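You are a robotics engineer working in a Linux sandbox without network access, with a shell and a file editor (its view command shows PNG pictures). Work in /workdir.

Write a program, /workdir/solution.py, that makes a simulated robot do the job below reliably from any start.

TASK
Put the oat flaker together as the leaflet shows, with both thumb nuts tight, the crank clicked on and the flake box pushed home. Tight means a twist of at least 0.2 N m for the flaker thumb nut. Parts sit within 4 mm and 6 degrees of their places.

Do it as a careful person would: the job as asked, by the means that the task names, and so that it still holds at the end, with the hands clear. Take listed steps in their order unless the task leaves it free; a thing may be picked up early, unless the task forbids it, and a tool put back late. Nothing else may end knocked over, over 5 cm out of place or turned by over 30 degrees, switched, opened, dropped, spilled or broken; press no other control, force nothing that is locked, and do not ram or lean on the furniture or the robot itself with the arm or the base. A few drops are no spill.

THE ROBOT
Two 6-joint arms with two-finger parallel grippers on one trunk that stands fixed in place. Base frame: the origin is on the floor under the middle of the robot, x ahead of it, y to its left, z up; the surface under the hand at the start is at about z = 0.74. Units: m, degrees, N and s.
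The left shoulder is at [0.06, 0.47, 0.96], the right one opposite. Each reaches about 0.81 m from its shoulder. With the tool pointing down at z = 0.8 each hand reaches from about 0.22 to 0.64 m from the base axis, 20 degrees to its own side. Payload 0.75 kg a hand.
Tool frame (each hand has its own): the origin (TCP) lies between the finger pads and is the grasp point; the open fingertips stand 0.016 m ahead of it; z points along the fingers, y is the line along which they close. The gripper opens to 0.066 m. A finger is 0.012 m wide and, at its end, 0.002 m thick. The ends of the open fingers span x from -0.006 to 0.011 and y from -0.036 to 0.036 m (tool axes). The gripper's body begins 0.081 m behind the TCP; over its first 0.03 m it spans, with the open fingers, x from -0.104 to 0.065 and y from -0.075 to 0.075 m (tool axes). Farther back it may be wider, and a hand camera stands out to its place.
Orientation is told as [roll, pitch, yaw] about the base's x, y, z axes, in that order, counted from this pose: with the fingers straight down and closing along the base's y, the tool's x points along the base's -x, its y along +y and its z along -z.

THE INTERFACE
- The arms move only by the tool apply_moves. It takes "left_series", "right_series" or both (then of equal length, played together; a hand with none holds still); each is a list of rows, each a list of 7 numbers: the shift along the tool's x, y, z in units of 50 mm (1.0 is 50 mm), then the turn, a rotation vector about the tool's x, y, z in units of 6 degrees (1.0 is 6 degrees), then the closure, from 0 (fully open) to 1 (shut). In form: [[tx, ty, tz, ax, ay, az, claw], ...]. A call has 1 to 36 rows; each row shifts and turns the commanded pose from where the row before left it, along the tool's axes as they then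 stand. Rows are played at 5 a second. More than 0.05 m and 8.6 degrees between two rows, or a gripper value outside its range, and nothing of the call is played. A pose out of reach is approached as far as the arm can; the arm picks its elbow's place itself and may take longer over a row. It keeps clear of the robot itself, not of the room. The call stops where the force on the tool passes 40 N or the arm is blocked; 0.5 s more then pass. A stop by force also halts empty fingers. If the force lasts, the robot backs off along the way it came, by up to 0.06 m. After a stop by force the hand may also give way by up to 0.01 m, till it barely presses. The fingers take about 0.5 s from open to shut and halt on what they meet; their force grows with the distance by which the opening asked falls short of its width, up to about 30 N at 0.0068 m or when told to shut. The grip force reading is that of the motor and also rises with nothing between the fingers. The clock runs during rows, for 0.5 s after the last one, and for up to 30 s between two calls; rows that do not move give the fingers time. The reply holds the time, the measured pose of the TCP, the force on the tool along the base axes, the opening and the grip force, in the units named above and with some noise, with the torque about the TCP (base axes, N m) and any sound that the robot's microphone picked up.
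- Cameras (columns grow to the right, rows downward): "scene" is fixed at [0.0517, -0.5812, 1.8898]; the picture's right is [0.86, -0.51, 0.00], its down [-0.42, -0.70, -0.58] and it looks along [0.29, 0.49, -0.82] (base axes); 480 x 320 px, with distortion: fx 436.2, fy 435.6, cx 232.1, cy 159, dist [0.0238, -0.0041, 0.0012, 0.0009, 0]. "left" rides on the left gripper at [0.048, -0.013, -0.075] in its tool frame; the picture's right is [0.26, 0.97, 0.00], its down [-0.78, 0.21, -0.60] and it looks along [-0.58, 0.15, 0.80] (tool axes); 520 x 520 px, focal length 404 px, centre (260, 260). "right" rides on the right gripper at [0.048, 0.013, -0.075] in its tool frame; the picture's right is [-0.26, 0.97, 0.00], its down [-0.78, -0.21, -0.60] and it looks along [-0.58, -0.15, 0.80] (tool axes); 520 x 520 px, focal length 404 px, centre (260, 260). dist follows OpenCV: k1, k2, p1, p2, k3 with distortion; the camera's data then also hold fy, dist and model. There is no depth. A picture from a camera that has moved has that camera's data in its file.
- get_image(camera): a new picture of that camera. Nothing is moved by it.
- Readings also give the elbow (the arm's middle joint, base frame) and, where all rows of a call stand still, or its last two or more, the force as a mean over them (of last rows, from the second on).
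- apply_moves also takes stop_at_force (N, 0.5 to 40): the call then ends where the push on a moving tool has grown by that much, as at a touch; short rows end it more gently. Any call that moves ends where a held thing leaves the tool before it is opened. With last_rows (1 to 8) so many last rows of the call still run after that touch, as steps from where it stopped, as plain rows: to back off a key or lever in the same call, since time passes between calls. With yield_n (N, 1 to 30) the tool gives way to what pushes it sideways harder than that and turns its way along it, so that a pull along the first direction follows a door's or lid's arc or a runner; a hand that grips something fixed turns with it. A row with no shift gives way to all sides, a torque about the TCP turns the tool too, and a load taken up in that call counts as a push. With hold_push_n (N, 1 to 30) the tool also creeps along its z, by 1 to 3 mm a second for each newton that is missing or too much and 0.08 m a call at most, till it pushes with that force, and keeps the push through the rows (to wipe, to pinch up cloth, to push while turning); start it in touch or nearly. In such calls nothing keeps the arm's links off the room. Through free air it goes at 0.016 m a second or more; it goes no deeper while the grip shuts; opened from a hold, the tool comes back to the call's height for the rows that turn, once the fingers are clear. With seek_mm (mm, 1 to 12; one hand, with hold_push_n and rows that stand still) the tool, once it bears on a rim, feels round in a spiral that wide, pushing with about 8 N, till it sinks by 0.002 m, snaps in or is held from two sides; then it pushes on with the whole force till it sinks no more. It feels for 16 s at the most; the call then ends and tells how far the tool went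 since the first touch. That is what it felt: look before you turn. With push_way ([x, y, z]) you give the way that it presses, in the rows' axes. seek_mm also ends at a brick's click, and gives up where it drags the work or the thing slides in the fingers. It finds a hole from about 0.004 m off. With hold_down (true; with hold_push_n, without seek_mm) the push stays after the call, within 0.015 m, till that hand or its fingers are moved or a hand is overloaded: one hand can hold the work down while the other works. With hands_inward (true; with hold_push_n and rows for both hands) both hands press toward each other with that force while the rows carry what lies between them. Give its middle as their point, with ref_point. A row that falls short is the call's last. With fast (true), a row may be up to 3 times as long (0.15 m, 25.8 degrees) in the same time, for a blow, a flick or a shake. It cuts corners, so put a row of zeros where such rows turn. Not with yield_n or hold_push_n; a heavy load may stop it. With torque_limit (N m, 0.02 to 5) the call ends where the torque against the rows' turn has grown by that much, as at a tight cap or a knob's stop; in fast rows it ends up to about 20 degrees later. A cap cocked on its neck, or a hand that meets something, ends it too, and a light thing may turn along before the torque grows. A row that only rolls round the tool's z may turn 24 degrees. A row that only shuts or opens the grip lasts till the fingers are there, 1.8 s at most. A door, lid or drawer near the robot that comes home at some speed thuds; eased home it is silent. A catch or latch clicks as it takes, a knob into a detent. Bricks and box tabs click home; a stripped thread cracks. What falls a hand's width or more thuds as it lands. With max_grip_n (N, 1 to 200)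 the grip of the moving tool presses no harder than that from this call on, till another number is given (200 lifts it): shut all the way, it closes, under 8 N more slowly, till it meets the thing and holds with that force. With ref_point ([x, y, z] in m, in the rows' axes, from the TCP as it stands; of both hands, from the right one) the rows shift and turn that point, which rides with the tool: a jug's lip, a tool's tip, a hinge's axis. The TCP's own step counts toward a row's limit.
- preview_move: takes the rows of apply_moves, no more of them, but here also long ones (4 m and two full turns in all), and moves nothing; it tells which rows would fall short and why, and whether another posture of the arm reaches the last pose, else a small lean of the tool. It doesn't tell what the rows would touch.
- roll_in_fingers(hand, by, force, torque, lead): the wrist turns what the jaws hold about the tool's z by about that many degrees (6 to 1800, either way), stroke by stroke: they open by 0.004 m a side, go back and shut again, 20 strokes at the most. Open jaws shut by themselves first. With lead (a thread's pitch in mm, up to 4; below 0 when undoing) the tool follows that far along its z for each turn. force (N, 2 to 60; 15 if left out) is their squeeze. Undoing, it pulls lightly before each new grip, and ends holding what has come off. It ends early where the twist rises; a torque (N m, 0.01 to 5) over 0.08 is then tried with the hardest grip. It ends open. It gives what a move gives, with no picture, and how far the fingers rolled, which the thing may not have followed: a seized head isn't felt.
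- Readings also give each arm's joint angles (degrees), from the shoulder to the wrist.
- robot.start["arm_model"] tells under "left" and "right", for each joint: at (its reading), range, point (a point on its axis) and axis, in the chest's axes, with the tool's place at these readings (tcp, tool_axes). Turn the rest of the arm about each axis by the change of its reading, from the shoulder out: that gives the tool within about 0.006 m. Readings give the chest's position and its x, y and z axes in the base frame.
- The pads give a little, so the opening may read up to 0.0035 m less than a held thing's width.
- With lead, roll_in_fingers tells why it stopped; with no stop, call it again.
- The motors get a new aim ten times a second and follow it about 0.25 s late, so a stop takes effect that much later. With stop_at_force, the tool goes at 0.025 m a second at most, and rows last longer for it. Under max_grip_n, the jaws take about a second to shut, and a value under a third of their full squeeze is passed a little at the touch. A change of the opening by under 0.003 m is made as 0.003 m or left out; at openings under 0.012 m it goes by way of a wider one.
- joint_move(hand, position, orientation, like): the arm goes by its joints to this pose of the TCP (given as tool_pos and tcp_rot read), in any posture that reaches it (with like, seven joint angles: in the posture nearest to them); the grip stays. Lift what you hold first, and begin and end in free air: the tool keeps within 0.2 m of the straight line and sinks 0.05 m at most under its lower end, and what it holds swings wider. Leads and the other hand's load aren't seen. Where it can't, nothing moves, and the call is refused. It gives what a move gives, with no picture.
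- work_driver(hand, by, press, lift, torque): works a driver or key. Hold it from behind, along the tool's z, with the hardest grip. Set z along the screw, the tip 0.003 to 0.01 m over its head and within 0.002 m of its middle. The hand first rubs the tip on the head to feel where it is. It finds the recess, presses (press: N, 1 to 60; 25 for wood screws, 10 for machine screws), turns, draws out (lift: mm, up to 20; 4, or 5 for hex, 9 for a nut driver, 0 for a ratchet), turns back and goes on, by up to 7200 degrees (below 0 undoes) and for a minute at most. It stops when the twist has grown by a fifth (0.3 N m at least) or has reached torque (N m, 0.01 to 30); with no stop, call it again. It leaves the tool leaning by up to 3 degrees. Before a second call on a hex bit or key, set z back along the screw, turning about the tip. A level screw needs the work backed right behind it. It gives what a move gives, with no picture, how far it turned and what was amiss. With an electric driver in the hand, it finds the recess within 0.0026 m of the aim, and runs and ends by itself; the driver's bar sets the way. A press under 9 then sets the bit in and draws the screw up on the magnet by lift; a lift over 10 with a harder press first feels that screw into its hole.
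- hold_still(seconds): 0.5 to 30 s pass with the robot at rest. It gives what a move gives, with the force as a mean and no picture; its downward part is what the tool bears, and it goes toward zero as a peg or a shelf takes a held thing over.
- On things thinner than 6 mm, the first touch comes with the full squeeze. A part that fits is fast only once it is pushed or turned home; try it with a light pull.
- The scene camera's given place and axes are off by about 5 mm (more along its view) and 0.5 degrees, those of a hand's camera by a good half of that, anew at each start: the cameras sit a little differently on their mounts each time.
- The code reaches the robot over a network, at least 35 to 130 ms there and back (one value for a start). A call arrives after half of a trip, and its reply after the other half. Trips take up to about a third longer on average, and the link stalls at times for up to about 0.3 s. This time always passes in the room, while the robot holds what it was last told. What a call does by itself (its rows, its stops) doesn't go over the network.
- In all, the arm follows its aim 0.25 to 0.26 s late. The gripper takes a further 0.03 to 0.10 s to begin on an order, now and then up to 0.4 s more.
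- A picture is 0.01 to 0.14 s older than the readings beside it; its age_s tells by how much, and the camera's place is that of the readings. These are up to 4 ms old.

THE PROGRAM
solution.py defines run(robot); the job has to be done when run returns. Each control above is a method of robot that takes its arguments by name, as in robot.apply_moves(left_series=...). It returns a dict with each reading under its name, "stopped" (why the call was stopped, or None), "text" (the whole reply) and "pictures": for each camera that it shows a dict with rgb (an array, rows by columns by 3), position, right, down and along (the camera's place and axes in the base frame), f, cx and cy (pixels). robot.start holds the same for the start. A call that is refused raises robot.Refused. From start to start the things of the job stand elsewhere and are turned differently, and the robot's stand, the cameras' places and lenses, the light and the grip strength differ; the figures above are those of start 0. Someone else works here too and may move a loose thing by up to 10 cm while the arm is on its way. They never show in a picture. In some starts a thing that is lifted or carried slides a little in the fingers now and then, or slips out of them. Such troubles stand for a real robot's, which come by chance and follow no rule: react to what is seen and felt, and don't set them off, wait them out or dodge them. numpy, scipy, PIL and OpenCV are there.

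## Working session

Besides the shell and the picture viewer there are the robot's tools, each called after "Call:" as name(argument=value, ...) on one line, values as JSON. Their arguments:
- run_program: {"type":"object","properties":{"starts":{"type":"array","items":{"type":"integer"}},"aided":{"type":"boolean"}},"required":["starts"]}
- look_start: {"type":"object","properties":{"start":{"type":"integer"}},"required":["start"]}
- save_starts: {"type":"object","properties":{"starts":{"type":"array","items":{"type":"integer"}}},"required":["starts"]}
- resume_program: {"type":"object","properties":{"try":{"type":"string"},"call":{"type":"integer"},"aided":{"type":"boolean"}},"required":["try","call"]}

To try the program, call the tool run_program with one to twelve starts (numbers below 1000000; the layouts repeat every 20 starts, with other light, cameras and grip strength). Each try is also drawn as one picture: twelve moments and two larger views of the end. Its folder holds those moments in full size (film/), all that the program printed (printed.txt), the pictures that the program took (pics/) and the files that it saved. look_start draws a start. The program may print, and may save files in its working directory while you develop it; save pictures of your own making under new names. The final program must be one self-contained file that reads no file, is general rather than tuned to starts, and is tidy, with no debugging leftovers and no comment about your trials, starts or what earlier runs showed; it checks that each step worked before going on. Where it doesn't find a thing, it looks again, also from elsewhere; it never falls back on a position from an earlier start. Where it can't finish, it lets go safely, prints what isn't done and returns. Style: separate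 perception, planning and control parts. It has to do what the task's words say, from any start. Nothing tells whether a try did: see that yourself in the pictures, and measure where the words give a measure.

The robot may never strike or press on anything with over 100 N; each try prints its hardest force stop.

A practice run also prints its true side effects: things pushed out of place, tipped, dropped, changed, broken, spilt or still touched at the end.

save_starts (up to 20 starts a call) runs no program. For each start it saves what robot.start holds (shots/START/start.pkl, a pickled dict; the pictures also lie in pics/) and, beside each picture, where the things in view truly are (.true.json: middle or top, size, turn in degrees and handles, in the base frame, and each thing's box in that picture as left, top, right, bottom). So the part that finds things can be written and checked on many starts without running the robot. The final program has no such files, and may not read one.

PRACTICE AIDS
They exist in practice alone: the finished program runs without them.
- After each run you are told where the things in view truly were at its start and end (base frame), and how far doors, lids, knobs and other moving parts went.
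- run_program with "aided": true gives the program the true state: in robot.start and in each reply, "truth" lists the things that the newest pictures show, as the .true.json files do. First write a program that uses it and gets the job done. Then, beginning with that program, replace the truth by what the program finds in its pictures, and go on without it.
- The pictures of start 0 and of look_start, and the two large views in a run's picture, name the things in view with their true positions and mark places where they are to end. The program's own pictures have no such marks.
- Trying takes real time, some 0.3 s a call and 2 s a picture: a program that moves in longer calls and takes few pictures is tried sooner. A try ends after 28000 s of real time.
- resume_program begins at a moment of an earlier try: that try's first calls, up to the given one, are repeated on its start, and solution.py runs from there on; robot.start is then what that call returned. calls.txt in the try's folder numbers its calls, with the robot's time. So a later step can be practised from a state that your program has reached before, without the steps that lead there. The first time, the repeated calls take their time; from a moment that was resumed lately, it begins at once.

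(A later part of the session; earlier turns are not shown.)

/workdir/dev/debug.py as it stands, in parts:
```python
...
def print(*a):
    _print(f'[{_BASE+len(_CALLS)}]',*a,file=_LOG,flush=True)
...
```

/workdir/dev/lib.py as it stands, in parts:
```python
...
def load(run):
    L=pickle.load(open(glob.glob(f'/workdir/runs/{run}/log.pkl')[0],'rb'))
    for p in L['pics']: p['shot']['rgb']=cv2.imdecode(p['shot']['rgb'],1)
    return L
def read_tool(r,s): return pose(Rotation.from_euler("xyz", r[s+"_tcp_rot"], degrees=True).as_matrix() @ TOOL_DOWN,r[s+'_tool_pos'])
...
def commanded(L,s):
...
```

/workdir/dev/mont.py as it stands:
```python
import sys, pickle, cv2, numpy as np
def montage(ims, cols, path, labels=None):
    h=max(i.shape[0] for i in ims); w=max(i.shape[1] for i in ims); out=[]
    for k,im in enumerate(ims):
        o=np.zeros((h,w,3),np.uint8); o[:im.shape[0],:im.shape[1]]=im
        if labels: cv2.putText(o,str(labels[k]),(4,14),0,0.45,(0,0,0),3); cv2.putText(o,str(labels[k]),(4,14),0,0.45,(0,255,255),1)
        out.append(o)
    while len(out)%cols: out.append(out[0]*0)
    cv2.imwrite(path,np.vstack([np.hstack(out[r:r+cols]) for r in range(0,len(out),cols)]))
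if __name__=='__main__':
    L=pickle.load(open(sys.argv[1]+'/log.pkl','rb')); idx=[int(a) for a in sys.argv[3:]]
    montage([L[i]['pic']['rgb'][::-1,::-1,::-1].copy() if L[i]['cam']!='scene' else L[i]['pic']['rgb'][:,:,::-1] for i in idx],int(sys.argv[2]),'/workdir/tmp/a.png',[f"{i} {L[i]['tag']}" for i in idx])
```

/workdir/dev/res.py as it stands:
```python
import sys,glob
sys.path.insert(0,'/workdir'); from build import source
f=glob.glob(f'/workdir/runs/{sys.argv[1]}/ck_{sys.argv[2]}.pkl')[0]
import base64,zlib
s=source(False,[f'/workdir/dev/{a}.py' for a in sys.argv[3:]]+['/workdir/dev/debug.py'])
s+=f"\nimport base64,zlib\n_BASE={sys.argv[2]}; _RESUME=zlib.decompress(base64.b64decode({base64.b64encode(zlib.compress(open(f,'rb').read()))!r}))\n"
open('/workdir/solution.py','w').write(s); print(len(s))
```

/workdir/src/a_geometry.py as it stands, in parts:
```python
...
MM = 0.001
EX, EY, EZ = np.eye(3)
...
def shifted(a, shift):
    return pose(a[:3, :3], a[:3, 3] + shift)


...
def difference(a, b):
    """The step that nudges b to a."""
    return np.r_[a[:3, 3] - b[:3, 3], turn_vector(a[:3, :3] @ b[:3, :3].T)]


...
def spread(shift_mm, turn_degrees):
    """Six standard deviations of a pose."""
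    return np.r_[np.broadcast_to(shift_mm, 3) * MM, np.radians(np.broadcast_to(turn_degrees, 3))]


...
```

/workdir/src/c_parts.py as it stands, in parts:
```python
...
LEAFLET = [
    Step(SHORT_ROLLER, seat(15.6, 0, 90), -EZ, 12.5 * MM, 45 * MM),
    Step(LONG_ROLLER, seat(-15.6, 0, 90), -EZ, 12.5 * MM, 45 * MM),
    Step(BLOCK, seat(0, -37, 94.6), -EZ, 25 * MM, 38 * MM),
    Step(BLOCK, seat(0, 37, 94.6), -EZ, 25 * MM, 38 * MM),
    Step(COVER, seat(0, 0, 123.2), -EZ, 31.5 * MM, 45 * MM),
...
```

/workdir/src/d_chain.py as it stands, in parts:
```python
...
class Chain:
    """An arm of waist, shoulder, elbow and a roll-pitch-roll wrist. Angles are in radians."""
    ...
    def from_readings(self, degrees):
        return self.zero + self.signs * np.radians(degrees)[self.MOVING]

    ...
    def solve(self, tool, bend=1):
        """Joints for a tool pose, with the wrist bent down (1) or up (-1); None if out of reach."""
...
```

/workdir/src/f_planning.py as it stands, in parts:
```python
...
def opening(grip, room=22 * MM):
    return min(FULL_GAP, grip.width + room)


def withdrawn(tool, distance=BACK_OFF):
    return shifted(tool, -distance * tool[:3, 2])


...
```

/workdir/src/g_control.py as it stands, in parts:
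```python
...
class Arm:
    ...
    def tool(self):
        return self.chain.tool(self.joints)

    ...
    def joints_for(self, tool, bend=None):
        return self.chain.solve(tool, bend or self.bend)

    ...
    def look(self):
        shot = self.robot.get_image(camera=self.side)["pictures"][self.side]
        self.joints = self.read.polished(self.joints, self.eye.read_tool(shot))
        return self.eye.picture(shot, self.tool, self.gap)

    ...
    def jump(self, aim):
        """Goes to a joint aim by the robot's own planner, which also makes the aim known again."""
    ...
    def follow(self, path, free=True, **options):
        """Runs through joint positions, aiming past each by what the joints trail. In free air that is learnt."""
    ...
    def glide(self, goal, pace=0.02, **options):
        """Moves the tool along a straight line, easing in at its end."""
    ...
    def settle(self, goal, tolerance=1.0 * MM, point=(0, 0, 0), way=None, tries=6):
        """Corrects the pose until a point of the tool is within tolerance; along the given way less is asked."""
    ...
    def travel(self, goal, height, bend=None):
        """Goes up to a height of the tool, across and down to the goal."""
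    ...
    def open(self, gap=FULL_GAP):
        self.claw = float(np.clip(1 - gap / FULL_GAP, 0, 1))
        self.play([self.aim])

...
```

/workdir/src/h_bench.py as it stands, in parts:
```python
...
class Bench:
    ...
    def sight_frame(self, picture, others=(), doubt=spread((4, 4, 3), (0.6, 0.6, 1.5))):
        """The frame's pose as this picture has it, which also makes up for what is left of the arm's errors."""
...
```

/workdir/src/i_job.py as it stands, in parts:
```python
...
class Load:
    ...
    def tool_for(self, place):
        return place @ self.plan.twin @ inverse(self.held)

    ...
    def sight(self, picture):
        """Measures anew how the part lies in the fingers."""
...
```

```bash
cd /workdir && cut -d' ' -f2- runs/016_start9/trace.txt | tr -s ' '
```

```text
go [-0.19 0.25 0.9 -0.18 -0.04 -0.22] [ 0.3 -3.9 -8. -1.03 0.48 0.02]
zero [-0.2 0.36 0.69 0. 0.14 -0.18] [-0.1 -3.5 -8.1 -0.98 0.7 -0.02]
zero [-0.2 0.36 0.71 0. 0.12 -0.18] [-0.1 -3.5 -8.2 -0.98 0.7 -0.02]
zero [-0.19 0.39 0.67 0. 0.14 -0.18] [-0.1 -3.4 -8.2 -0.98 0.7 -0.02]
zero [-0.19 0.39 0.71 0. 0.11 -0.18] [-0.1 -3.4 -8.4 -0.98 0.7 -0.02]
zero [-0.19 0.39 0.72 0. 0.09 -0.17] [-0.1 -3.4 -8.5 -0.98 0.7 -0.02]
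zero [-0.21 0.34 0.83 0.01 0.03 -0.19] [-0.1 -3.6 -8.6 -0.98 0.7 -0.02]
still [-0.21 0.34 0.87 0.01 -0.01 -0.19] [-0.1 -3.6 -8.8 -0.98 0.7 -0.02]
still [-0.21 0.34 0.88 0.01 -0.03 -0.19] [-0.1 -3.6 -8.9 -0.98 0.7 -0.02]
still [-0.21 0.34 0.92 0.01 -0.06 -0.19] [-0.1 -3.6 -9.1 -0.98 0.7 -0.02]
still [-0.19 0.35 0.95 0. -0.1 -0.17] [-0.2 -3.5 -9.3 -0.98 0.7 -0.02]
rows [ 0.05 0.36 -0.12 -0.49 0.48 0.16] [ 0.2 -1.7 -3.4 -0.85 0.08 -0.13]
rows [-0.26 -0.03 0.81 -0.14 -0.18 -0.11] [ 1.2 -3.6 -4.5 -0.58 0.24 -0.15]
rows [-0.23 -0.38 1.58 -0.04 -0.5 -0.1 ] [-0.2 -4.4 -5.3 -0.6 0.38 -0.13]
rows [ 0.06 -0.02 0.61 -0.5 0.14 0.19] [-0.7 -2.6 -3.6 -0.85 0.08 -0.13]
rows [-0.13 -0.2 0.75 -0.25 -0.04 -0.06] [ 0.3 -3.2 -2.5 -0.57 0.1 -0.08]
rows [-0.13 -0.11 0.72 -0.08 0.2 -0.29] [-0.6 -3.4 -3.4 -0.74 0.36 0.15]
rows [-0.11 -0.42 2.08 -0.34 -0.55 -0.39] [-1.3 -5.5 -7.9 -1.16 0.33 0.28]
rows [-0.12 -0.07 1.71 -0.22 -0.33 -0.04] [-1.3 -4.9 -9.4 -1.18 0.61 -0.07]
rows [-0.34 -0.01 0.56 0.01 0.05 -0.32] [ 1.5 -3.7 -3.4 -0.52 0.31 -0.03]
rows [-0. 0.17 0.63 -0.14 0.01 -0.05] [-0.9 -2. -5.6 -0.74 0.37 0.05]
slow [-0.24 -0.05 1.02 -0.23 0.05 -0.07] [ 0.4 -4.8 -5.7 -0.95 0.42 -0.18]
slow [-0.22 0.06 0.93 0.03 0.11 -0.31] [-0.4 -4.1 -6.4 -0.91 0.63 0.08]
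slow [-0.01 -0.04 0.9 -0.49 -0.23 0.13] [ 0. -2.8 -4.8 -0.77 0.02 -0.13]
slow [-0.15 0.37 0.62 -0.4 0.13 -0.14] [ 0.8 -3.8 -7.7 -1.15 0.33 -0.02]
slow [-0.01 0.05 1.24 -0.07 -0.09 0.12] [-2.1 -3.3 -8. -0.98 0.7 -0.12]
slow [ 0.04 0.09 1.17 -0.45 -0.23 0.07] [-1. -3.2 -7.8 -1.08 0.27 -0.03]
slow [ 0.01 -0.28 1.91 -0.54 -0.8 -0.03] [-0.9 -4. -8. -0.99 0.07 0.05]
slow [-0.02 -0.1 1.19 -0.45 -0.27 0.01] [-0.5 -3.5 -6. -0.92 0.14 -0.03]
slow [-0.08 0.02 1.25 -0.02 -0.48 -0.15] [-0.9 -2.6 -7.5 -0.68 0.44 0.07]
slow [-0.01 -0.14 1.16 -0.22 -0.31 -0.14] [-1. -2.8 -5.4 -0.72 0.23 0.12]
jump [ 0.41 0.35 0.12 -0.33 0.24 -0.1 ] [-3.2 0.9 -4.6 -0.79 0.15 0.5 ]
jump [ 0.43 0.48 -0.22 -0.38 0.56 -0.26] [-3.2 1. -4.1 -0.92 0.14 0.67]
jump [ 0.28 0.56 -0.4 -0.08 0.65 -0.29] [-2.6 0.9 -3.9 -0.74 0.36 0.55]
jump [ 0.34 0.37 0.02 -0.28 0.33 -0.28] [-2.7 0.6 -4.2 -0.79 0.15 0.6 ]
jump [ 0.38 0.31 0.09 -0.33 0.22 -0.12] [-2.9 0.9 -3.9 -0.71 0.09 0.5 ]
jump [ 0.32 0.46 -0.05 -0.07 0.39 -0.35] [-3.1 0.9 -4.8 -0.74 0.36 0.65]
jump [ 0.28 0.43 -0.09 0.09 0.36 -0.23] [-3.1 1.2 -4.2 -0.54 0.45 0.5 ]
jump [ 0.32 0.3 0.21 0.05 0.1 -0.47] [-3.4 1.3 -4.4 -0.52 0.31 0.77]
jump [ 0.36 0.37 -0.04 -0.21 0.38 -0.18] [-3.1 0.9 -3.9 -0.72 0.22 0.52]
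jump [ 0.35 0.3 0.15 -0.19 0.15 -0.28] [-3. 1. -4.2 -0.65 0.16 0.62]
dither [ 0.11 0.43 1.06 -0.07 -0.28 0.14] [ -2.3 -1.6 -10.6 -0.98 0.7 -0.02]
dither [ 0. 1.11 0.76 0.1 -0.28 -0.1 ] [ -1.4 -1.2 -15.9 -1.23 1.03 0.1 ]
dither [ 0.18 0.6 0.72 -0.12 -0.12 -0.07] [ -2.4 -0.8 -10.5 -1.05 0.62 0.25]
dither [ 0.05 1.34 0.78 -0.11 -0.01 0.1 ] [ -1.8 -2.2 -18.5 -1.73 1.2 -0.05]
dither [ 0.01 1.63 -0.1 0.04 0.57 -0.18] [ -1.3 -1.3 -16.7 -1.67 1.27 0.18]
dither [-0. 0.58 0.69 0.04 0.03 0.1 ] [ -1.6 -1.9 -10.2 -0.99 0.84 -0.1 ]
dither [ 0.28 1.34 0.55 -0.06 -0.08 0.21] [ -3.2 0.2 -17.1 -1.44 1.08 0.08]
dither [ 0.2 2.06 -0.54 -0.04 0.68 0.22] [ -2. 0.5 -18.6 -1.75 1.34 -0.02]
dither [ 0.07 1.18 0.68 -0.18 0.15 -0.06] [ -1.9 -2.3 -16.4 -1.72 1.06 0.13]
dither [-0.08 1.7 0.21 -0.05 0.4 -0.14] [ -0.6 -2.5 -19.1 -1.89 1.33 0.05]
step [-0.1 1.55 0.48 -0.15 0.11 -0.08] [ -0.17 -2.85 -19.06 -1.82 1.16 -0.03]
step [-0.08 1.38 0.35 -0.22 0.17 -0.17] [ -0.02 -2.59 -16.52 -1.68 0.93 0.09]
step [-0.2 1.19 0.46 -0. 0.28 -0.19] [ -0.07 -3.51 -15.28 -1.57 1.12 -0.02]
step [ 0.06 1.05 0.26 -0.14 0.47 0.06] [ -1.81 -2.12 -12.74 -1.5 0.96 0.01]
step [ 0.07 0.92 -0.03 -0.33 0.64 0.07] [-1.03 -2.12 -9.81 -1.42 0.65 0.01]
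step [-0.05 0.76 -0.14 -0.23 0.34 -0.02] [ 0.55 -1.5 -7.27 -0.91 0.38 -0.03]
step [ 0.07 0.72 -0.38 -0.33 0.56 0.08] [-0.16 -0.87 -5.64 -0.91 0.28 -0. ]
step [ 0.08 0.71 -0.21 -0.39 0.54 0.07] [-0.36 -1.42 -6.51 -1.07 0.31 0.03]
step [-0.03 0.51 0.41 -0.36 0.06 0.01] [ 0.15 -2.46 -7.78 -1. 0.28 -0.02]
step [-0.06 0.4 0.34 -0.33 0.07 -0.08] [ 0.47 -2.38 -6.25 -0.86 0.19 0.03]
step [ 0.11 0.46 0.29 -0.39 0.3 -0.02] [-1.21 -1.99 -6.72 -1.09 0.29 0.16]
step [ 0.02 0.33 0.23 -0.3 0.21 0.01] [-0.37 -1.89 -5. -0.8 0.21 0.03]
step [ 0.12 0.68 -0.02 -0.47 0.36 0.12] [-0.63 -1.47 -7.18 -1.09 0.23 0.04]
step [ 0.05 0.55 0.22 -0.51 0.29 0.02] [-0.28 -2.44 -7.26 -1.16 0.19 0.07]
```

```bash
cd /workdir/dev && cat > t5.py <<'EOF'
from lib import *
L=pickle.load(open('/workdir/runs/016_start9/log.pkl','rb')); side='right'; ch=Chain(L['start']['arm_model'][side],L['start']['chest position']); t=0
for i,C,r in commanded(L,side):
    q=ch.from_readings(r[side+'_joint angles']); aim=ch.solve(C,1)
    if 5<i<14 or (16<i<38 and i%2==0) or (56<i<70 and i%2==0) or i>86: print(i,L['calls'][i-1][0][:5],round(r['t']-t,1),np.degrees(q-aim),difference(read_tool(r,side),ch.tool(q))/spread(1,1))
    t=r['t']
print(L['calls'][57][2]['text'])
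EOF
python t5.py | tr -s ' '
```

```text
6 apply 0.8 [-0.19 0.29 0.88 -0.1 -0. -0.13] [-0.12 0.25 0.2 0.02 0.1 0.04]
7 apply 0.7 [-0.19 0.29 0.88 -0.1 -0. -0.13] [-0.12 0.25 0.1 0.02 0.1 0.04]
8 apply 0.8 [-0.19 0.29 0.88 -0.1 -0. -0.13] [-0.12 0.35 0.1 0.02 0.1 0.04]
9 apply 0.8 [-0.19 0.29 0.88 -0.1 -0. -0.13] [-0.12 0.35 -0.1 0.02 0.1 0.04]
10 apply 0.8 [-0.19 0.29 0.88 -0.1 -0. -0.13] [-0.12 0.35 -0.2 0.02 0.1 0.04]
11 apply 0.8 [-0.19 0.39 0.88 -0.1 -0. -0.13] [-0.11 0.16 0.72 0.1 0.04 0.04]
18 apply 1.0 [-0.49 1.89 1.88 0.5 -0.8 -0.13] [ 0.05 -0.01 0.42 0.04 0.03 -0.03]
20 apply 1.0 [-0.39 2.09 0.98 0.3 -0.1 -0.03] [-0.16 0.22 -0.26 0.08 0.09 0.01]
22 apply 1.2 [-0.39 2.19 0.68 0.4 0.2 -0.23] [ 0.15 -0.23 0.13 -0. -0.03 0.01]
24 apply 1.0 [-0.39 1.09 2.78 0.2 -0.9 -0.03] [-0.34 0.32 0.23 0.03 0.02 0.01]
26 apply 1.0 [-0.09 1.19 2.48 0.4 -0.5 0.17] [-0.13 0. 0.33 -0.03 -0.02 -0.04]
28 apply 1.0 [-0.29 1.19 2.88 0.2 -0.9 0.17] [-0.24 0.69 -0.34 0.04 0.06 0.02]
30 apply 1.0 [-0.19 1.59 2.48 0.1 -0.8 0.17] [ 0.15 0.24 0.75 0.12 -0.01 0.01]
32 apply 1.0 [-0.59 1.09 2.68 0.4 -0.9 -0.23] [-0.01 0.34 0.06 0.07 0.05 -0.05]
34 apply 1.0 [-0.19 2.29 0.98 0.2 -0.2 0.07] [ 0.29 -0.2 -0.13 0. -0. -0.04]
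36 apply 1.0 [-0.09 1.69 1.58 0.1 -0.2 0.17] [ 0.15 0.38 0.49 0.12 -0. 0.06]
58 apply 0.9 [-0.49 2.79 -0.02 0.4 0.4 -0.23] [ 0.3 -0.26 0.67 0.06 0.04 -0.05]
60 apply 1.0 [-0.29 2.69 0.48 0.2 0.2 -0.03] [ 0.22 0.49 0.67 0.09 -0.06 -0.01]
62 apply 1.0 [ 0.11 2.39 0.68 0.1 -0. 0.47] [-0.07 0.36 0.51 0.12 -0.12 -0.03]
64 apply 1.1 [-0.09 2.39 -0.02 0. 0.6 0.07] [ 0.09 -0.05 -0.36 0.07 0.07 0.01]
66 apply 0.9 [ 0.01 1.49 2.18 0. -0.5 0.57] [-0.09 0.53 0.33 0.09 0.01 0.03]
68 apply 1.0 [-0.29 2.59 0.48 0.5 -0. -0.03] [-0.31 0.23 -0.67 0.01 0.01 0.03]
87 apply 0.8 [-0.09 1.39 0.38 -0.3 0.2 -0.13] [-0.19 0.4 0.22 0.09 0.02 0.05]
88 apply 0.8 [-0.24 1.24 0.33 -0.05 0.45 -0.18] [-0.4 0.45 -0.19 0.09 -0.01 0.05]
89 apply 0.7 [ 0.11 1.09 0.18 -0.2 0.6 0.07] [ 0.32 -0.04 0.01 0.1 -0. -0.04]
90 apply 1.0 [ 0.06 0.94 -0.07 -0.35 0.65 0.02] [-0.17 -0.01 -0.07 0. 0.03 -0.04]
91 apply 0.8 [-0.09 0.79 -0.22 -0.2 0.4 -0.03] [-0.26 0.1 -0.18 -0.02 -0.02 0.03]
92 apply 0.8 [ 0.06 0.74 -0.37 -0.35 0.55 0.02] [-0.14 0.09 0.15 0.02 0.02 -0.05]
93 apply 1.0 [ 0.11 0.69 -0.12 -0.4 0.5 0.07] [ 0.36 -0.07 0.23 0.02 -0.01 -0.03]
94 apply 0.7 [-0.04 0.54 0.43 -0.35 0.05 0.02] [ 0. 0.04 0.37 0.02 -0.03 0.02]
95 apply 0.8 [-0.09 0.39 0.38 -0.3 0.1 -0.03] [-0. 0.27 0.09 0.01 -0.06 0.07]
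96 apply 0.8 [ 0.16 0.54 0.23 -0.45 0.35 0.02] [ 0.24 -0.21 0.45 0.07 0. -0.01]
97 apply 0.8 [ 0.01 0.39 0.18 -0.3 0.3 -0.03] [-0.02 0.15 0.29 0.07 -0.04 -0.03]
98 apply 0.8 [ 0.06 0.64 0.03 -0.45 0.35 0.02] [-0.39 0.4 -0.17 -0.01 0.01 -0.03]
99 apply 0.7 [ 0.01 0.49 0.38 -0.5 0.2 0.07] [-0.17 0.43 0.18 -0.01 -0.02 0.09]
t: 88.2
left_tool_pos: [0.3266, 0.4252, 0.9988]
left_tcp_rot: [-0.2, -1.0, 0.0]
left_ft_force: [0.4, 0.2, 0.3]
left_moment: [-0.04, -0.01, 0.01]
left_finger_gap: 0.0659
left_gripper_force: 0.0
left_joint angles: [9.5, -16.0, 0.0, 118.8, 0.0, 76.3, 9.5]
left_elbow: [0.0349, 0.4741, 1.265]
right_tool_pos: [0.4633, -0.0403, 0.9944]
right_tcp_rot: [-4.8, -15.7, 50.4]
right_ft_force: [1.8, 1.9, -0.9]
right_moment: [0.01, 0.03, 0.02]
right_finger_gap: 0.0659
right_gripper_force: 0.1
right_joint angles: [48.3, 39.4, 0.0, 44.6, -4.3, 80.2, -1.4]
right_elbow: [0.217, -0.2941, 1.1541]
right joints allow a turn about the tool's z of: [170.0, -170.0]
chest position: [-0.0001, 0.0, 0.96]
chest axes: [[1.0, 0.0, 0.0], [0.0, 1.0, 0.0], [0.0, 0.0, 1.0]]
```

```bash
cd /workdir
cat > dev/ex8.py <<'EOF'
def experiment(job,load):
    bench,arm,step=job.bench,load.arm,LEAFLET[2]
    goal = load.tool_for(bench.frame @ shifted(step.seat, -step.way * (step.clear + 0.015)))
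    arm.travel(goal, bench.safe_height + .01)
    picture = arm.look(); load.sight(picture); frame = bench.sight_frame(picture, [load.body])
    play=arm.play
    def jplay(aims,**o):
        t=arm.reply['t']; q=arm.joints; a=arm.aim
        try: arm.jump(aims[-1])
        except arm.robot.Refused: play(aims)
        print('   dt %.1f'%(arm.reply['t']-t),'daim',np.degrees(arm.aim-a),'lag',np.degrees(arm.joints-arm.aim),'miss',(difference(arm.tool@load.held,goal@load.held)/spread(1,1))[:3]); return True
    arm.play=jplay
    for d in (45,40,35,30,28):
        goal = load.tool_for(frame @ shifted(step.seat, -step.way * d*MM)); print('to',d)
        arm.follow([arm.joints_for(goal)]); arm.settle(goal,.4*MM,load.held[:3,3],-EZ,tries=4)
    for d in (24,20,16,12,8,4,0,-3):
        goal = load.tool_for(frame @ shifted(step.seat, -step.way * d*MM)); print('in',d)
        arm.follow([arm.joints_for(goal)],free=False)
    arm.play=play
    arm.open(opening(load.plan.grip, 8 * MM)); arm.glide(withdrawn(arm.tool, 0.06), 0.01)
EOF
python dev/res.py 014_start9 167 ex8
```

```text
121677
```

Call:
resume_program(try="014_start9", call=167, aided=true)

```text
start 9: the program ran to its end; ended at 283 s after 39 calls; force stops 0; side effects: none; picture: runs/017_start9/film.png
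truly, at the start (base frame, m): short-axle roller middle [0.641, -0.31, 0.759], turned -154.0 degrees; long-axle roller middle [0.574, -0.307, 0.759], turned 141.0 degrees; bearing block middle [0.425, 0.156, 0.758], turned -90.0 degrees; bearing block middle [0.425, 0.221, 0.758], turned -90.0 degrees; flaker cover middle [0.52, 0.178, 0.755], turned -90.0 degrees; hopper middle [0.625, 0.165, 0.78], turned 0.0 degrees; flake box middle [0.533, 0.276, 0.77], turned -90.0 degrees; flaker thumb nut middle [0.457, -0.351, 0.757], turned -106.0 degrees; flaker thumb nut middle [0.404, -0.336, 0.757], turned -106.0 degrees; crank middle [0.47, -0.279, 0.755], turned 164.0 degrees; oat flaker frame middle [0.575, -0.02, 0.817], turned -90.0 degrees; flaker fittings tray middle [0.527, -0.309, 0.745], turned -106.0 degrees; flaker parts tray middle [0.525, 0.216, 0.745], turned -90.0 degrees
truly, at the end (base frame, m): short-axle roller middle [0.431, 0.008, 0.832], turned -173.0 degrees; long-axle roller middle [0.401, -0.01, 0.832], turned 7.0 degrees; bearing block middle [0.42, -0.032, 0.851], turned -83.0 degrees; flaker cover middle [0.52, 0.178, 0.755], turned -90.0 degrees; hopper middle [0.625, 0.165, 0.78], turned 0.0 degrees; flake box middle [0.533, 0.276, 0.77], turned -90.0 degrees; flaker thumb nut middle [0.457, -0.351, 0.757], turned -106.0 degrees; flaker thumb nut middle [0.404, -0.336, 0.757], turned -106.0 degrees; crank middle [0.47, -0.279, 0.755], turned 164.0 degrees; oat flaker frame middle [0.415, 0.004, 0.817], turned -84.0 degrees; flaker parts tray middle [0.525, 0.216, 0.745], turned -90.0 degrees; flaker fittings tray middle [0.527, -0.309, 0.745], turned -106.0 degrees; brown gift box lid flap middle [0.515, -0.639, 0.741], turned to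 0.0 degrees (shut 90.0, open 0.0); brown gift box left lid wing middle [0.415, -0.732, 0.741], turned to 0.0 degrees (shut 90.0, open 0.0); brown gift box lid middle [0.515, -0.735, 0.741], turned to 0.0 degrees (shut 90.0, open 0.0)
truly, parts that move: brown gift box lid flap turns from 90 (shut) to 0 (open) degrees: 0 at the start, 0 to 0 on the way, 0 at the end; brown gift box left lid wing turns from 90 (shut) to 0 (open) degrees: 0 at the start, 0 to 0 on the way, 0 at the end; brown gift box lid turns from 90 (shut) to 0 (open) degrees: 0 at the start, 0 to 0 on the way, 0 at the end
real 38s cpu 1s pics 1
```

```bash
cd /workdir && cat $(ls -d runs/* | tail -1)/trace.txt | tr -s ' ' | cut -c1-220
```

```text
[168] resume drift [-0.25 -0.45 0.07 -0.07 -0.11 -0.03] 0.0241
[168] resume drift [-0.43 -0.21 -1.09 -0.01 0.4 -0.11] 0.0659
[172] pic0 track bearing block q0.37 s90 at [414. -32.1 876.4] 6.9 [-0.1 0.2 0.2 0.5 0.2 0.1]
[172] held [ 1.48 -0.02 -1.61 -0.01 0.8 0.03] gap 0.0241
[172] pic0 track flaker q0.45 s112 at [412.3 5. 740. ] 6.8 [0.6 1.6 0.6 0.2 0.4 0.1]
[172] to 45
[173] dt 1.3 daim [ 0.36 -1.18 1.71 -0.29 -1.73 -0.49] lag [-0.25 2.49 -0.19 0.07 0.5 -0.02] miss [-0.25 1.6 -8.06]
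[174] dt 0.8 daim [ 0. 0.54 -1.26 -0.08 0.21 0.32] lag [-0.16 1.77 0.69 -0.22 -0.1 -0.1 ] miss [ 0.75 -1.31 -4.33]
[175] dt 0.8 daim [-0.5 0. 0. 0.65 0.46 -0.43] lag [ 0.26 1.76 0.69 -0.5 -0.33 0.28] miss [ 0.88 -0.47 -3.65]
[176] dt 0.8 daim [ 0. 0. -0.23 -0.63 0.27 0.6 ] lag [ 0.08 1.83 0.68 0.21 -0.08 -0.42] miss [-0.84 -0.32 -3.1 ]
[177] dt 0.8 daim [ 0. 0. 0. 0.78 0. -0.67] lag [ 0.06 1.75 0.76 -0.58 -0.08 0.24] miss [-1.04 -0.23 -2.79]
[177] to 40
[178] dt 0.8 daim [ 0.5 -0.82 2.48 -0.68 -1.92 -0.36] lag [-0.35 2.33 0.43 0.17 -0.05 -0.02] miss [-1.02 0.4 -6.69]
[179] dt 0.8 daim [ 0. 0.16 -0.49 0.78 0. -0.29] lag [-0.17 2.1 1.01 -0.5 -0.09 0.05] miss [ 0.93 1.75 -6.28]
[180] dt 0.8 daim [-0.48 0. -0.09 0. 0. 0.42] lag [ 0.08 1.99 0.65 -0.2 0.14 -0.2 ] miss [ 0.43 -0.09 -2.08]
[181] dt 0.8 daim [ 0. 0. 0. 0. 0. -0.38] lag [ 0.05 2.04 0.48 -0.22 0.21 0.11] miss [ 0.23 -0.63 -1.68]
[182] dt 0.8 daim [0. 0. 0. 0. 0.49 0. ] lag [ 0.04 1.87 0.76 -0.26 -0.1 0.15] miss [-0.53 0.69 -1.65]
[182] to 35
[183] dt 0.8 daim [ 0.52 -0.24 1.18 -0.73 -1.13 -0.1 ] lag [-0.15 2.26 0.05 -0.17 0.11 0.31] miss [ 0.55 0.25 -1.68]
[184] dt 0.8 daim [-0.41 0. 0. 0.51 0. -0.03] lag [ 0.21 2.21 0.47 -0.28 -0.07 0.04] miss [ 0.91 1.22 -2.91]
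[185] dt 0.8 daim [-0.2 0. 0. 0.46 0. -0.46] lag [ 0.29 2.15 0.52 -0.72 -0. 0.4 ] miss [-0.18 0.82 -2.49]
[186] dt 0.8 daim [ 0. 0. 0. -0.05 -0.32 0.02] lag [ 0.23 2.09 0.58 -0.44 0.24 0.02] miss [ 0.05 0.53 -1.87]
[187] dt 0.8 daim [ 0. 0. 0. 0. -0.06 0.46] lag [ 0.16 2.05 0.15 -0.45 0.48 -0.19] miss [-0.01 -0.72 0.99]
[187] to 30
[188] dt 0.8 daim [ 0.55 1.37 0.74 -0.71 -0.55 -0.54] lag [-0.24 0.59 0.11 0.06 0.12 -0.01] miss [ 0.7 -1.2 3.03]
[189] dt 0.8 daim [ 0. 0. 0. -0.1 0.6 0.61] lag [-0.18 0.59 0.57 -0.15 0.07 -0.19] miss [-1.33 2.58 -0.49]
[190] dt 0.8 daim [ 0. 0. 0. 0.46 -0.86 -0.52] lag [-0.18 0.72 0.35 -0.52 0.47 0.36] miss [-0.1 0.49 -0.25]
[191] dt 0.8 daim [ 0. 0. 0. 0. 0.05 -0.03] lag [-0.18 0.82 0.2 -0.42 0.41 0.3 ] miss [ 0.35 0.05 -0.25]
[191] to 28
[192] dt 0.8 daim [-0.45 0.16 0.28 0.19 -0.14 -0.24] lag [ 0.25 0.66 -0.05 -0.5 0.29 -0.03] miss [ 0.87 -0.89 1.84]
[193] dt 0.8 daim [ 0. 0. 0. -0.62 0.61 0.67] lag [ 0.15 0.89 -0.17 -0.08 0.3 -0.1 ] miss [-1.47 0.56 -0.5 ]
[194] dt 0.8 daim [ 0.5 0. -0.09 0. -0.38 -0.38] lag [-0.17 0.75 0.33 -0.2 0.22 0.26] miss [-0.29 1.14 -1.44]
[195] dt 0.8 daim [ 0. 0. 0. 0. -0.36 -0.1 ] lag [-0.14 1. -0.27 -0.23 0.88 0.2 ] miss [ 0.4 0.48 -0.65]
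[196] dt 0.8 daim [-0.49 0. -0.19 0.48 0.21 0. ] lag [ 0.21 1.04 0.47 -0.37 -0.03 0.09] miss [ 0.18 -0.44 -3.43]
[196] in 24
[197] dt 0.7 daim [ 0. -1.24 0.84 0.17 -0.79 -0.45] lag [ 0.1 2.21 -0. -0.29 0.36 0.16] miss [-0.14 -1.15 -0.22]
[197] in 20
[198] dt 0.9 daim [ 0.41 1.58 0.46 -0.3 -0.54 -0.32] lag [-0.32 0.55 0.57 0.07 -0.04 -0.32] miss [-0.67 -1.07 -0.92]
[198] in 16
[199] dt 0.8 daim [-0. 0.18 -0.23 0. 0. 0.04] lag [-0.28 0.5 0.66 -0.03 0.07 -0.29] miss [-0.51 -0.83 2.38]
[199] in 12
[200] dt 0.7 daim [-0. 0.19 1.08 0.57 -1.04 -0.67] lag [-0.28 0.32 0.2 -0.47 0.17 0.08] miss [-0.06 -1.95 3.44]
[200] in 8
[201] dt 0.8 daim [-0. 0.2 0.39 0.09 -0.51 -0.31] lag [-0.42 0.17 0.06 -0.06 0.55 0.25] miss [-0.13 -1.63 6.22]
[201] in 4
[202] dt 0.8 daim [-0. 0.21 0.37 -0.29 -0.5 -0.31] lag [-0.5 -0.07 -0.09 0.57 0.89 0.49] miss [ 0.05 -1.6 9.97]
[202] in 0
[203] dt 0.8 daim [-0. 0.22 0.35 0.1 -0.49 -0.3 ] lag [-0.45 -0.36 -0.32 0.36 1.23 0.84] miss [ 0.13 -1.66 13.84]
[203] in -3
[204] dt 0.9 daim [-0. 0.17 0.25 0.07 -0.36 -0.23] lag [-0.43 -0.54 -0.49 0.29 1.48 0.97] miss [ 0.36 -1.72 16.63]
```

```bash
cd /workdir/dev
python - <<'EOF'
import pickle
for run in ('014_start9','014_start15'):
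    L=pickle.load(open(f'/workdir/runs/{run}/log.pkl','rb'))
    for t in L['pics'][46]['truth']:
        if 'tray' not in t['name'] and 'gift' not in t['name']: print({k:v for k,v in t.items() if 'box' not in k})
EOF
sed -n 1,58p pm.py | cut -c1-260
```

```text
{'name': 'short-axle roller', 'centre': [0.431, 0.008, 0.832], 'size': [0.03, 0.03, 0.092], 'yaw': 17.0, 'tilt': 90, 'foot_top_z': [0.817, 0.847]}
{'name': 'long-axle roller', 'centre': [0.401, -0.01, 0.832], 'size': [0.03, 0.03, 0.122], 'yaw': 7.0, 'tilt': 90, 'foot_top_z': [0.811, 0.853]}
{'name': 'bearing block', 'centre': [0.425, 0.156, 0.758], 'size': [0.025, 0.056, 0.029], 'yaw': -90.0, 'tilt': 0, 'foot_top_z': [0.744, 0.772]}
{'name': 'bearing block', 'centre': [0.419, -0.033, 0.851], 'size': [0.025, 0.056, 0.029], 'yaw': -84.0, 'tilt': 1, 'foot_top_z': [0.837, 0.866]}
{'name': 'flaker cover', 'centre': [0.52, 0.178, 0.755], 'size': [0.092, 0.1, 0.022], 'yaw': -90.0, 'tilt': 0, 'foot_top_z': [0.744, 0.766]}
{'name': 'hopper', 'centre': [0.625, 0.165, 0.78], 'size': [0.058, 0.088, 0.072], 'yaw': 0.0, 'tilt': 0, 'foot_top_z': [0.744, 0.816]}
{'name': 'flake box', 'centre': [0.533, 0.276, 0.77], 'size': [0.054, 0.122, 0.052], 'yaw': -90.0, 'tilt': 0, 'foot_top_z': [0.744, 0.796]}
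{'name': 'flaker thumb nut', 'centre': [0.457, -0.351, 0.757], 'size': [0.027, 0.026, 0.026], 'yaw': -106.0, 'tilt': 0, 'foot_top_z': [0.744, 0.77]}
{'name': 'flaker thumb nut', 'centre': [0.404, -0.336, 0.757], 'size': [0.027, 0.026, 0.026], 'yaw': -106.0, 'tilt': 0, 'foot_top_z': [0.744, 0.77]}
{'name': 'crank', 'centre': [0.47, -0.279, 0.755], 'size': [0.077, 0.022, 0.074], 'yaw': 164.0, 'tilt': 90, 'foot_top_z': [0.744, 0.766]}
{'name': 'oat flaker frame', 'centre': [0.415, 0.004, 0.817], 'size': [0.16, 0.132, 0.155], 'yaw': -84.0, 'tilt': 0, 'foot_top_z': [0.74, 0.895]}
{'name': 'flaker leaflet', 'centre': [0.841, -0.002, 0.873], 'size': [0.42, 0.193, 0.265], 'yaw': -88.0, 'tilt': 0, 'foot_top_z': [0.74, 1.005]}
{'name': 'short-axle roller', 'centre': [0.342, 0.061, 0.832], 'size': [0.03, 0.03, 0.092], 'yaw': -2.0, 'tilt': 90, 'foot_top_z': [0.815, 0.849]}
{'name': 'long-axle roller', 'centre': [0.311, 0.046, 0.832], 'size': [0.03, 0.03, 0.122], 'yaw': -1.0, 'tilt': 90, 'foot_top_z': [0.811, 0.853]}
{'name': 'bearing block', 'centre': [0.339, 0.341, 0.758], 'size': [0.025, 0.056, 0.029], 'yaw': -90.0, 'tilt': 0, 'foot_top_z': [0.744, 0.772]}
{'name': 'bearing block', 'centre': [0.338, 0.406, 0.758], 'size': [0.025, 0.056, 0.029], 'yaw': -90.0, 'tilt': 0, 'foot_top_z': [0.744, 0.772]}
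{'name': 'flaker cover', 'centre': [0.433, 0.363, 0.755], 'size': [0.092, 0.1, 0.022], 'yaw': -90.0, 'tilt': 0, 'foot_top_z': [0.744, 0.766]}
{'name': 'hopper', 'centre': [0.538, 0.352, 0.78], 'size': [0.058, 0.088, 0.072], 'yaw': 0.0, 'tilt': 0, 'foot_top_z': [0.744, 0.816]}
{'name': 'flake box', 'centre': [0.446, 0.461, 0.77], 'size': [0.054, 0.122, 0.052], 'yaw': -90.0, 'tilt': 0, 'foot_top_z': [0.744, 0.796]}
{'name': 'flaker thumb nut', 'centre': [0.373, -0.2, 0.757], 'size': [0.027, 0.026, 0.026], 'yaw': -100.0, 'tilt': 0, 'foot_top_z': [0.744, 0.77]}
{'name': 'flaker thumb nut', 'centre': [0.318, -0.191, 0.757], 'size': [0.027, 0.026, 0.026], 'yaw': -100.0, 'tilt': 0, 'foot_top_z': [0.744, 0.77]}
{'name': 'crank', 'centre': [0.378, -0.127, 0.755], 'size': [0.077, 0.022, 0.074], 'yaw': 170.0, 'tilt': 90, 'foot_top_z': [0.744, 0.766]}
{'name': 'oat flaker frame', 'centre': [0.327, 0.061, 0.817], 'size': [0.16, 0.132, 0.155], 'yaw': -92.0, 'tilt': 0, 'foot_top_z': [0.74, 0.895]}
# parametric models for measuring
import itertools, pickle, sys, json, time
import numpy as np, cv2
from scipy.spatial import ConvexHull
from scipy.spatial.transform import Rotation
for f in ('a_geometry','b_shapes'): exec(open(f'/workdir/src/{f}.py').read())
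from types import SimpleNamespace as NS
from mont import montage
def frame(p):
    S=[(GREEN,np.vstack([cuboid((p.bx-p.bl,p.bx+p.bl),(-p.bw,p.bw),(1,p.bh-1.2)),cuboid((p.bx-p.bl+1.2,p.bx+p.bl-1.2),(-p.bw+1.2,p.bw-1.2),(0,p.bh))])),(WOOD,cuboid((p.wx0,p.wx1),(-p.yi,p.yi),(p.bh,p.wz)))]
    for s in (-1,1):
        y=(s*p.yi,s*p.yo)
        S.append((WOOD,cuboid((-p.cx,p.cx),y,(p.bh,p.sz))))
        S.append((WOOD,slab([(e*x,z) for e in(-1,1) for x,z in ((p.s0,p.sz),(p.s0,p.nz-p.c1),(p.s0-p.c1,p.nz))],y)))
        for e in (-1,1):
            S.append((WOOD,slab([(e*x,z) for x,z in ((p.s1,p.sz),(p.s1,p.nz-p.c1),(p.s1+p.c1,p.nz),(p.cx,p.nz),(p.cx,p.sz))],y)))
            S.append((WOOD,slab([(e*x,z) for x,z in ((p.nx,p.nz),(p.nx,p.top-p.c2),(p.nx+p.c2,p.top),(p.cx,p.top),(p.cx,p.nz))],y)))
        S.append((STEEL,lathe(2,(-s*p.tx,s*p.ty),[(p.top,p.tr),(p.tz-.8,p.tr),(p.tz,p.tr-.8)],12)))
    return S
def block(p):
    S=[(WALNUT,slab([(e*x,z) for e in (-1,1) for x,z in ((p.cx-1.5,p.z0),(p.cx,p.z0+1.5),(p.cx,p.h))],(-p.yi,p.yi)))]
    for s in (-1,1):
        S.append((WALNUT,cuboid((-p.fx,p.fx),(s*p.yi,s*p.yo),(p.z1,p.h))))
        S.append((WALNUT,cuboid((s*p.f0,s*p.f1),(-p.yi,p.yi),(0,p.z0))))
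    return S
def cover(p):
    S=[(WOOD,cuboid((-p.x,p.x),(-p.y,p.y),(0,p.t)))]
    S+=[(STEEL,w) for w in funnel_walls((p.cx,p.cy,p.t),(p.cx,p.cy,p.h),p.w)]
    S+=[(HOLE,lathe(2,(-s*p.hx,s*p.hy),[(p.t-1,p.hr),(p.t+.02,p.hr)],12)) for s in (-1,1)]
    S+=[(HOLE,lathe(2,(0,0),[(p.t-1,p.r),(p.t+.02,p.r)]))]
    return S
def hopper(p):
    L=[(p.nx,p.ny,0),(p.nx,p.ny,p.z0),(p.x,p.y,p.z1),(p.x,p.y,p.h)]
    return [(STEEL,w) for a,b in zip(L,L[1:]) for w in funnel_walls(a,b,p.w)]
def box(p):
    S=[(WOOD,w) for w in funnel_walls((p.x,p.y,0),(p.x,p.y,p.h),p.w)]+[(WOOD,cuboid((-p.x+p.w,p.x-p.w),(-p.y+p.w,p.y-p.w),(0,p.fl)))]
    S+=[(WALNUT,cuboid((-p.x-p.ft,-p.x),(-p.fy,p.fy),(0,p.fh))),(WALNUT,lathe(0,(0,p.kz),[(-p.x-p.ft,p.r0),(-p.kx,p.r1)]))]
    return S
def short(p): return [(STEEL,lathe(1,(0,0),[(-p.l,p.r),(p.l,p.r)])),(STEEL,lathe(1,(0,0),[(-p.a,p.ar-1),(-p.a+1,p.ar),(p.b-1,p.ar),(p.b,p.ar-1)],12))]
def crank(p):
    return [(BRASS,lathe(1,(0,0),[(0,p.r),(-p.l,p.r)])),(HOLE,lathe(1,(0,0),[(.02,p.hr),(-1,p.hr)],12)),(BRASS,cuboid((-p.al,0),(-p.a0,-p.a1),(-p.aw,p.aw))),
     (WALNUT,lathe(1,(-p.gx,0),[(-p.g0,p.gr-p.c),(-p.g0-p.d,p.gr),(-p.g1+p.d,p.gr),(-p.g1,p.gr-p.c)]))]
def nut(p): return [(BLACK,lathe(2,(0,0),[(0,p.r0),(p.z,p.r0)])),(BLACK,lathe(2,(0,0),[(p.z,p.r),(p.h,p.r)])),(HOLE,lathe(2,(0,0),[(p.h-1,p.hr),(p.h+.02,p.hr)],12))]
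P0=dict(frame=dict(bx=5,bl=66,bw=80,bh=12,wx0=44,wx1=50,wz=60,yi=26,yo=46,cx=50,sz=95,s0=11.2,s1=19.8,nz=106,c1=1.5,nx=23.5,top=130,c2=1.5,tx=40,ty=36,tr=3,tz=155),
 block=dict(cx=23,z0=4,h=28.5,yi=10,fx=28,yo=12.5,z1=14,f0=12,f1=19),
 cover=dict(x=50,y=46,t=8,cx=19,cy=21,h=22,w=3,hx=40,hy=36,hr=3.7,r=12),
 hopper=dict(nx=14,ny=16,z0=16,x=44,y=29,z1=60,h=72,w=2),
 box=dict(x=48,y=23,h=44,w=3,fl=3,ft=6,fy=27,fh=52,kz=26,r0=6,r1=9,kx=74),
 short=dict(l=25,r=15,a=46,b=46,ar=4),long=dict(l=25,r=15,a=76,b=46,ar=4),
 crank=dict(r=11,l=26,hr=5.5,al=60,a0=20,a1=26,aw=7,gx=56,g0=27,g1=74,gr=10,c=3,d=4),
 nut=dict(r0=8.5,z=14,r=13,h=26,hr=3))
FN=dict(frame=frame,block=block,cover=cover,hopper=hopper,box=box,short=short,long=short,crank=crank,nut=nut)
def true_pose(t):
    n=t['name']; c=np.array(t.get('centre',[0,0,0])); y=t.get('yaw',0)
    def mk(yaw,off,z): T=flat_pose(c[0],c[1],z,yaw); T[:2,3]-=(T[:3,:3]@np.array(off)*MM)[:2]; return T
    if n=='oat flaker frame': return 'frame',mk(y+90,(0,0,0),.74)
    if n=='bearing block': return 'block',mk(y+90,(0,0,0),.7437)
    if n=='flaker cover': return 'cover',mk(y+90,(0,0,0),.7437)
```

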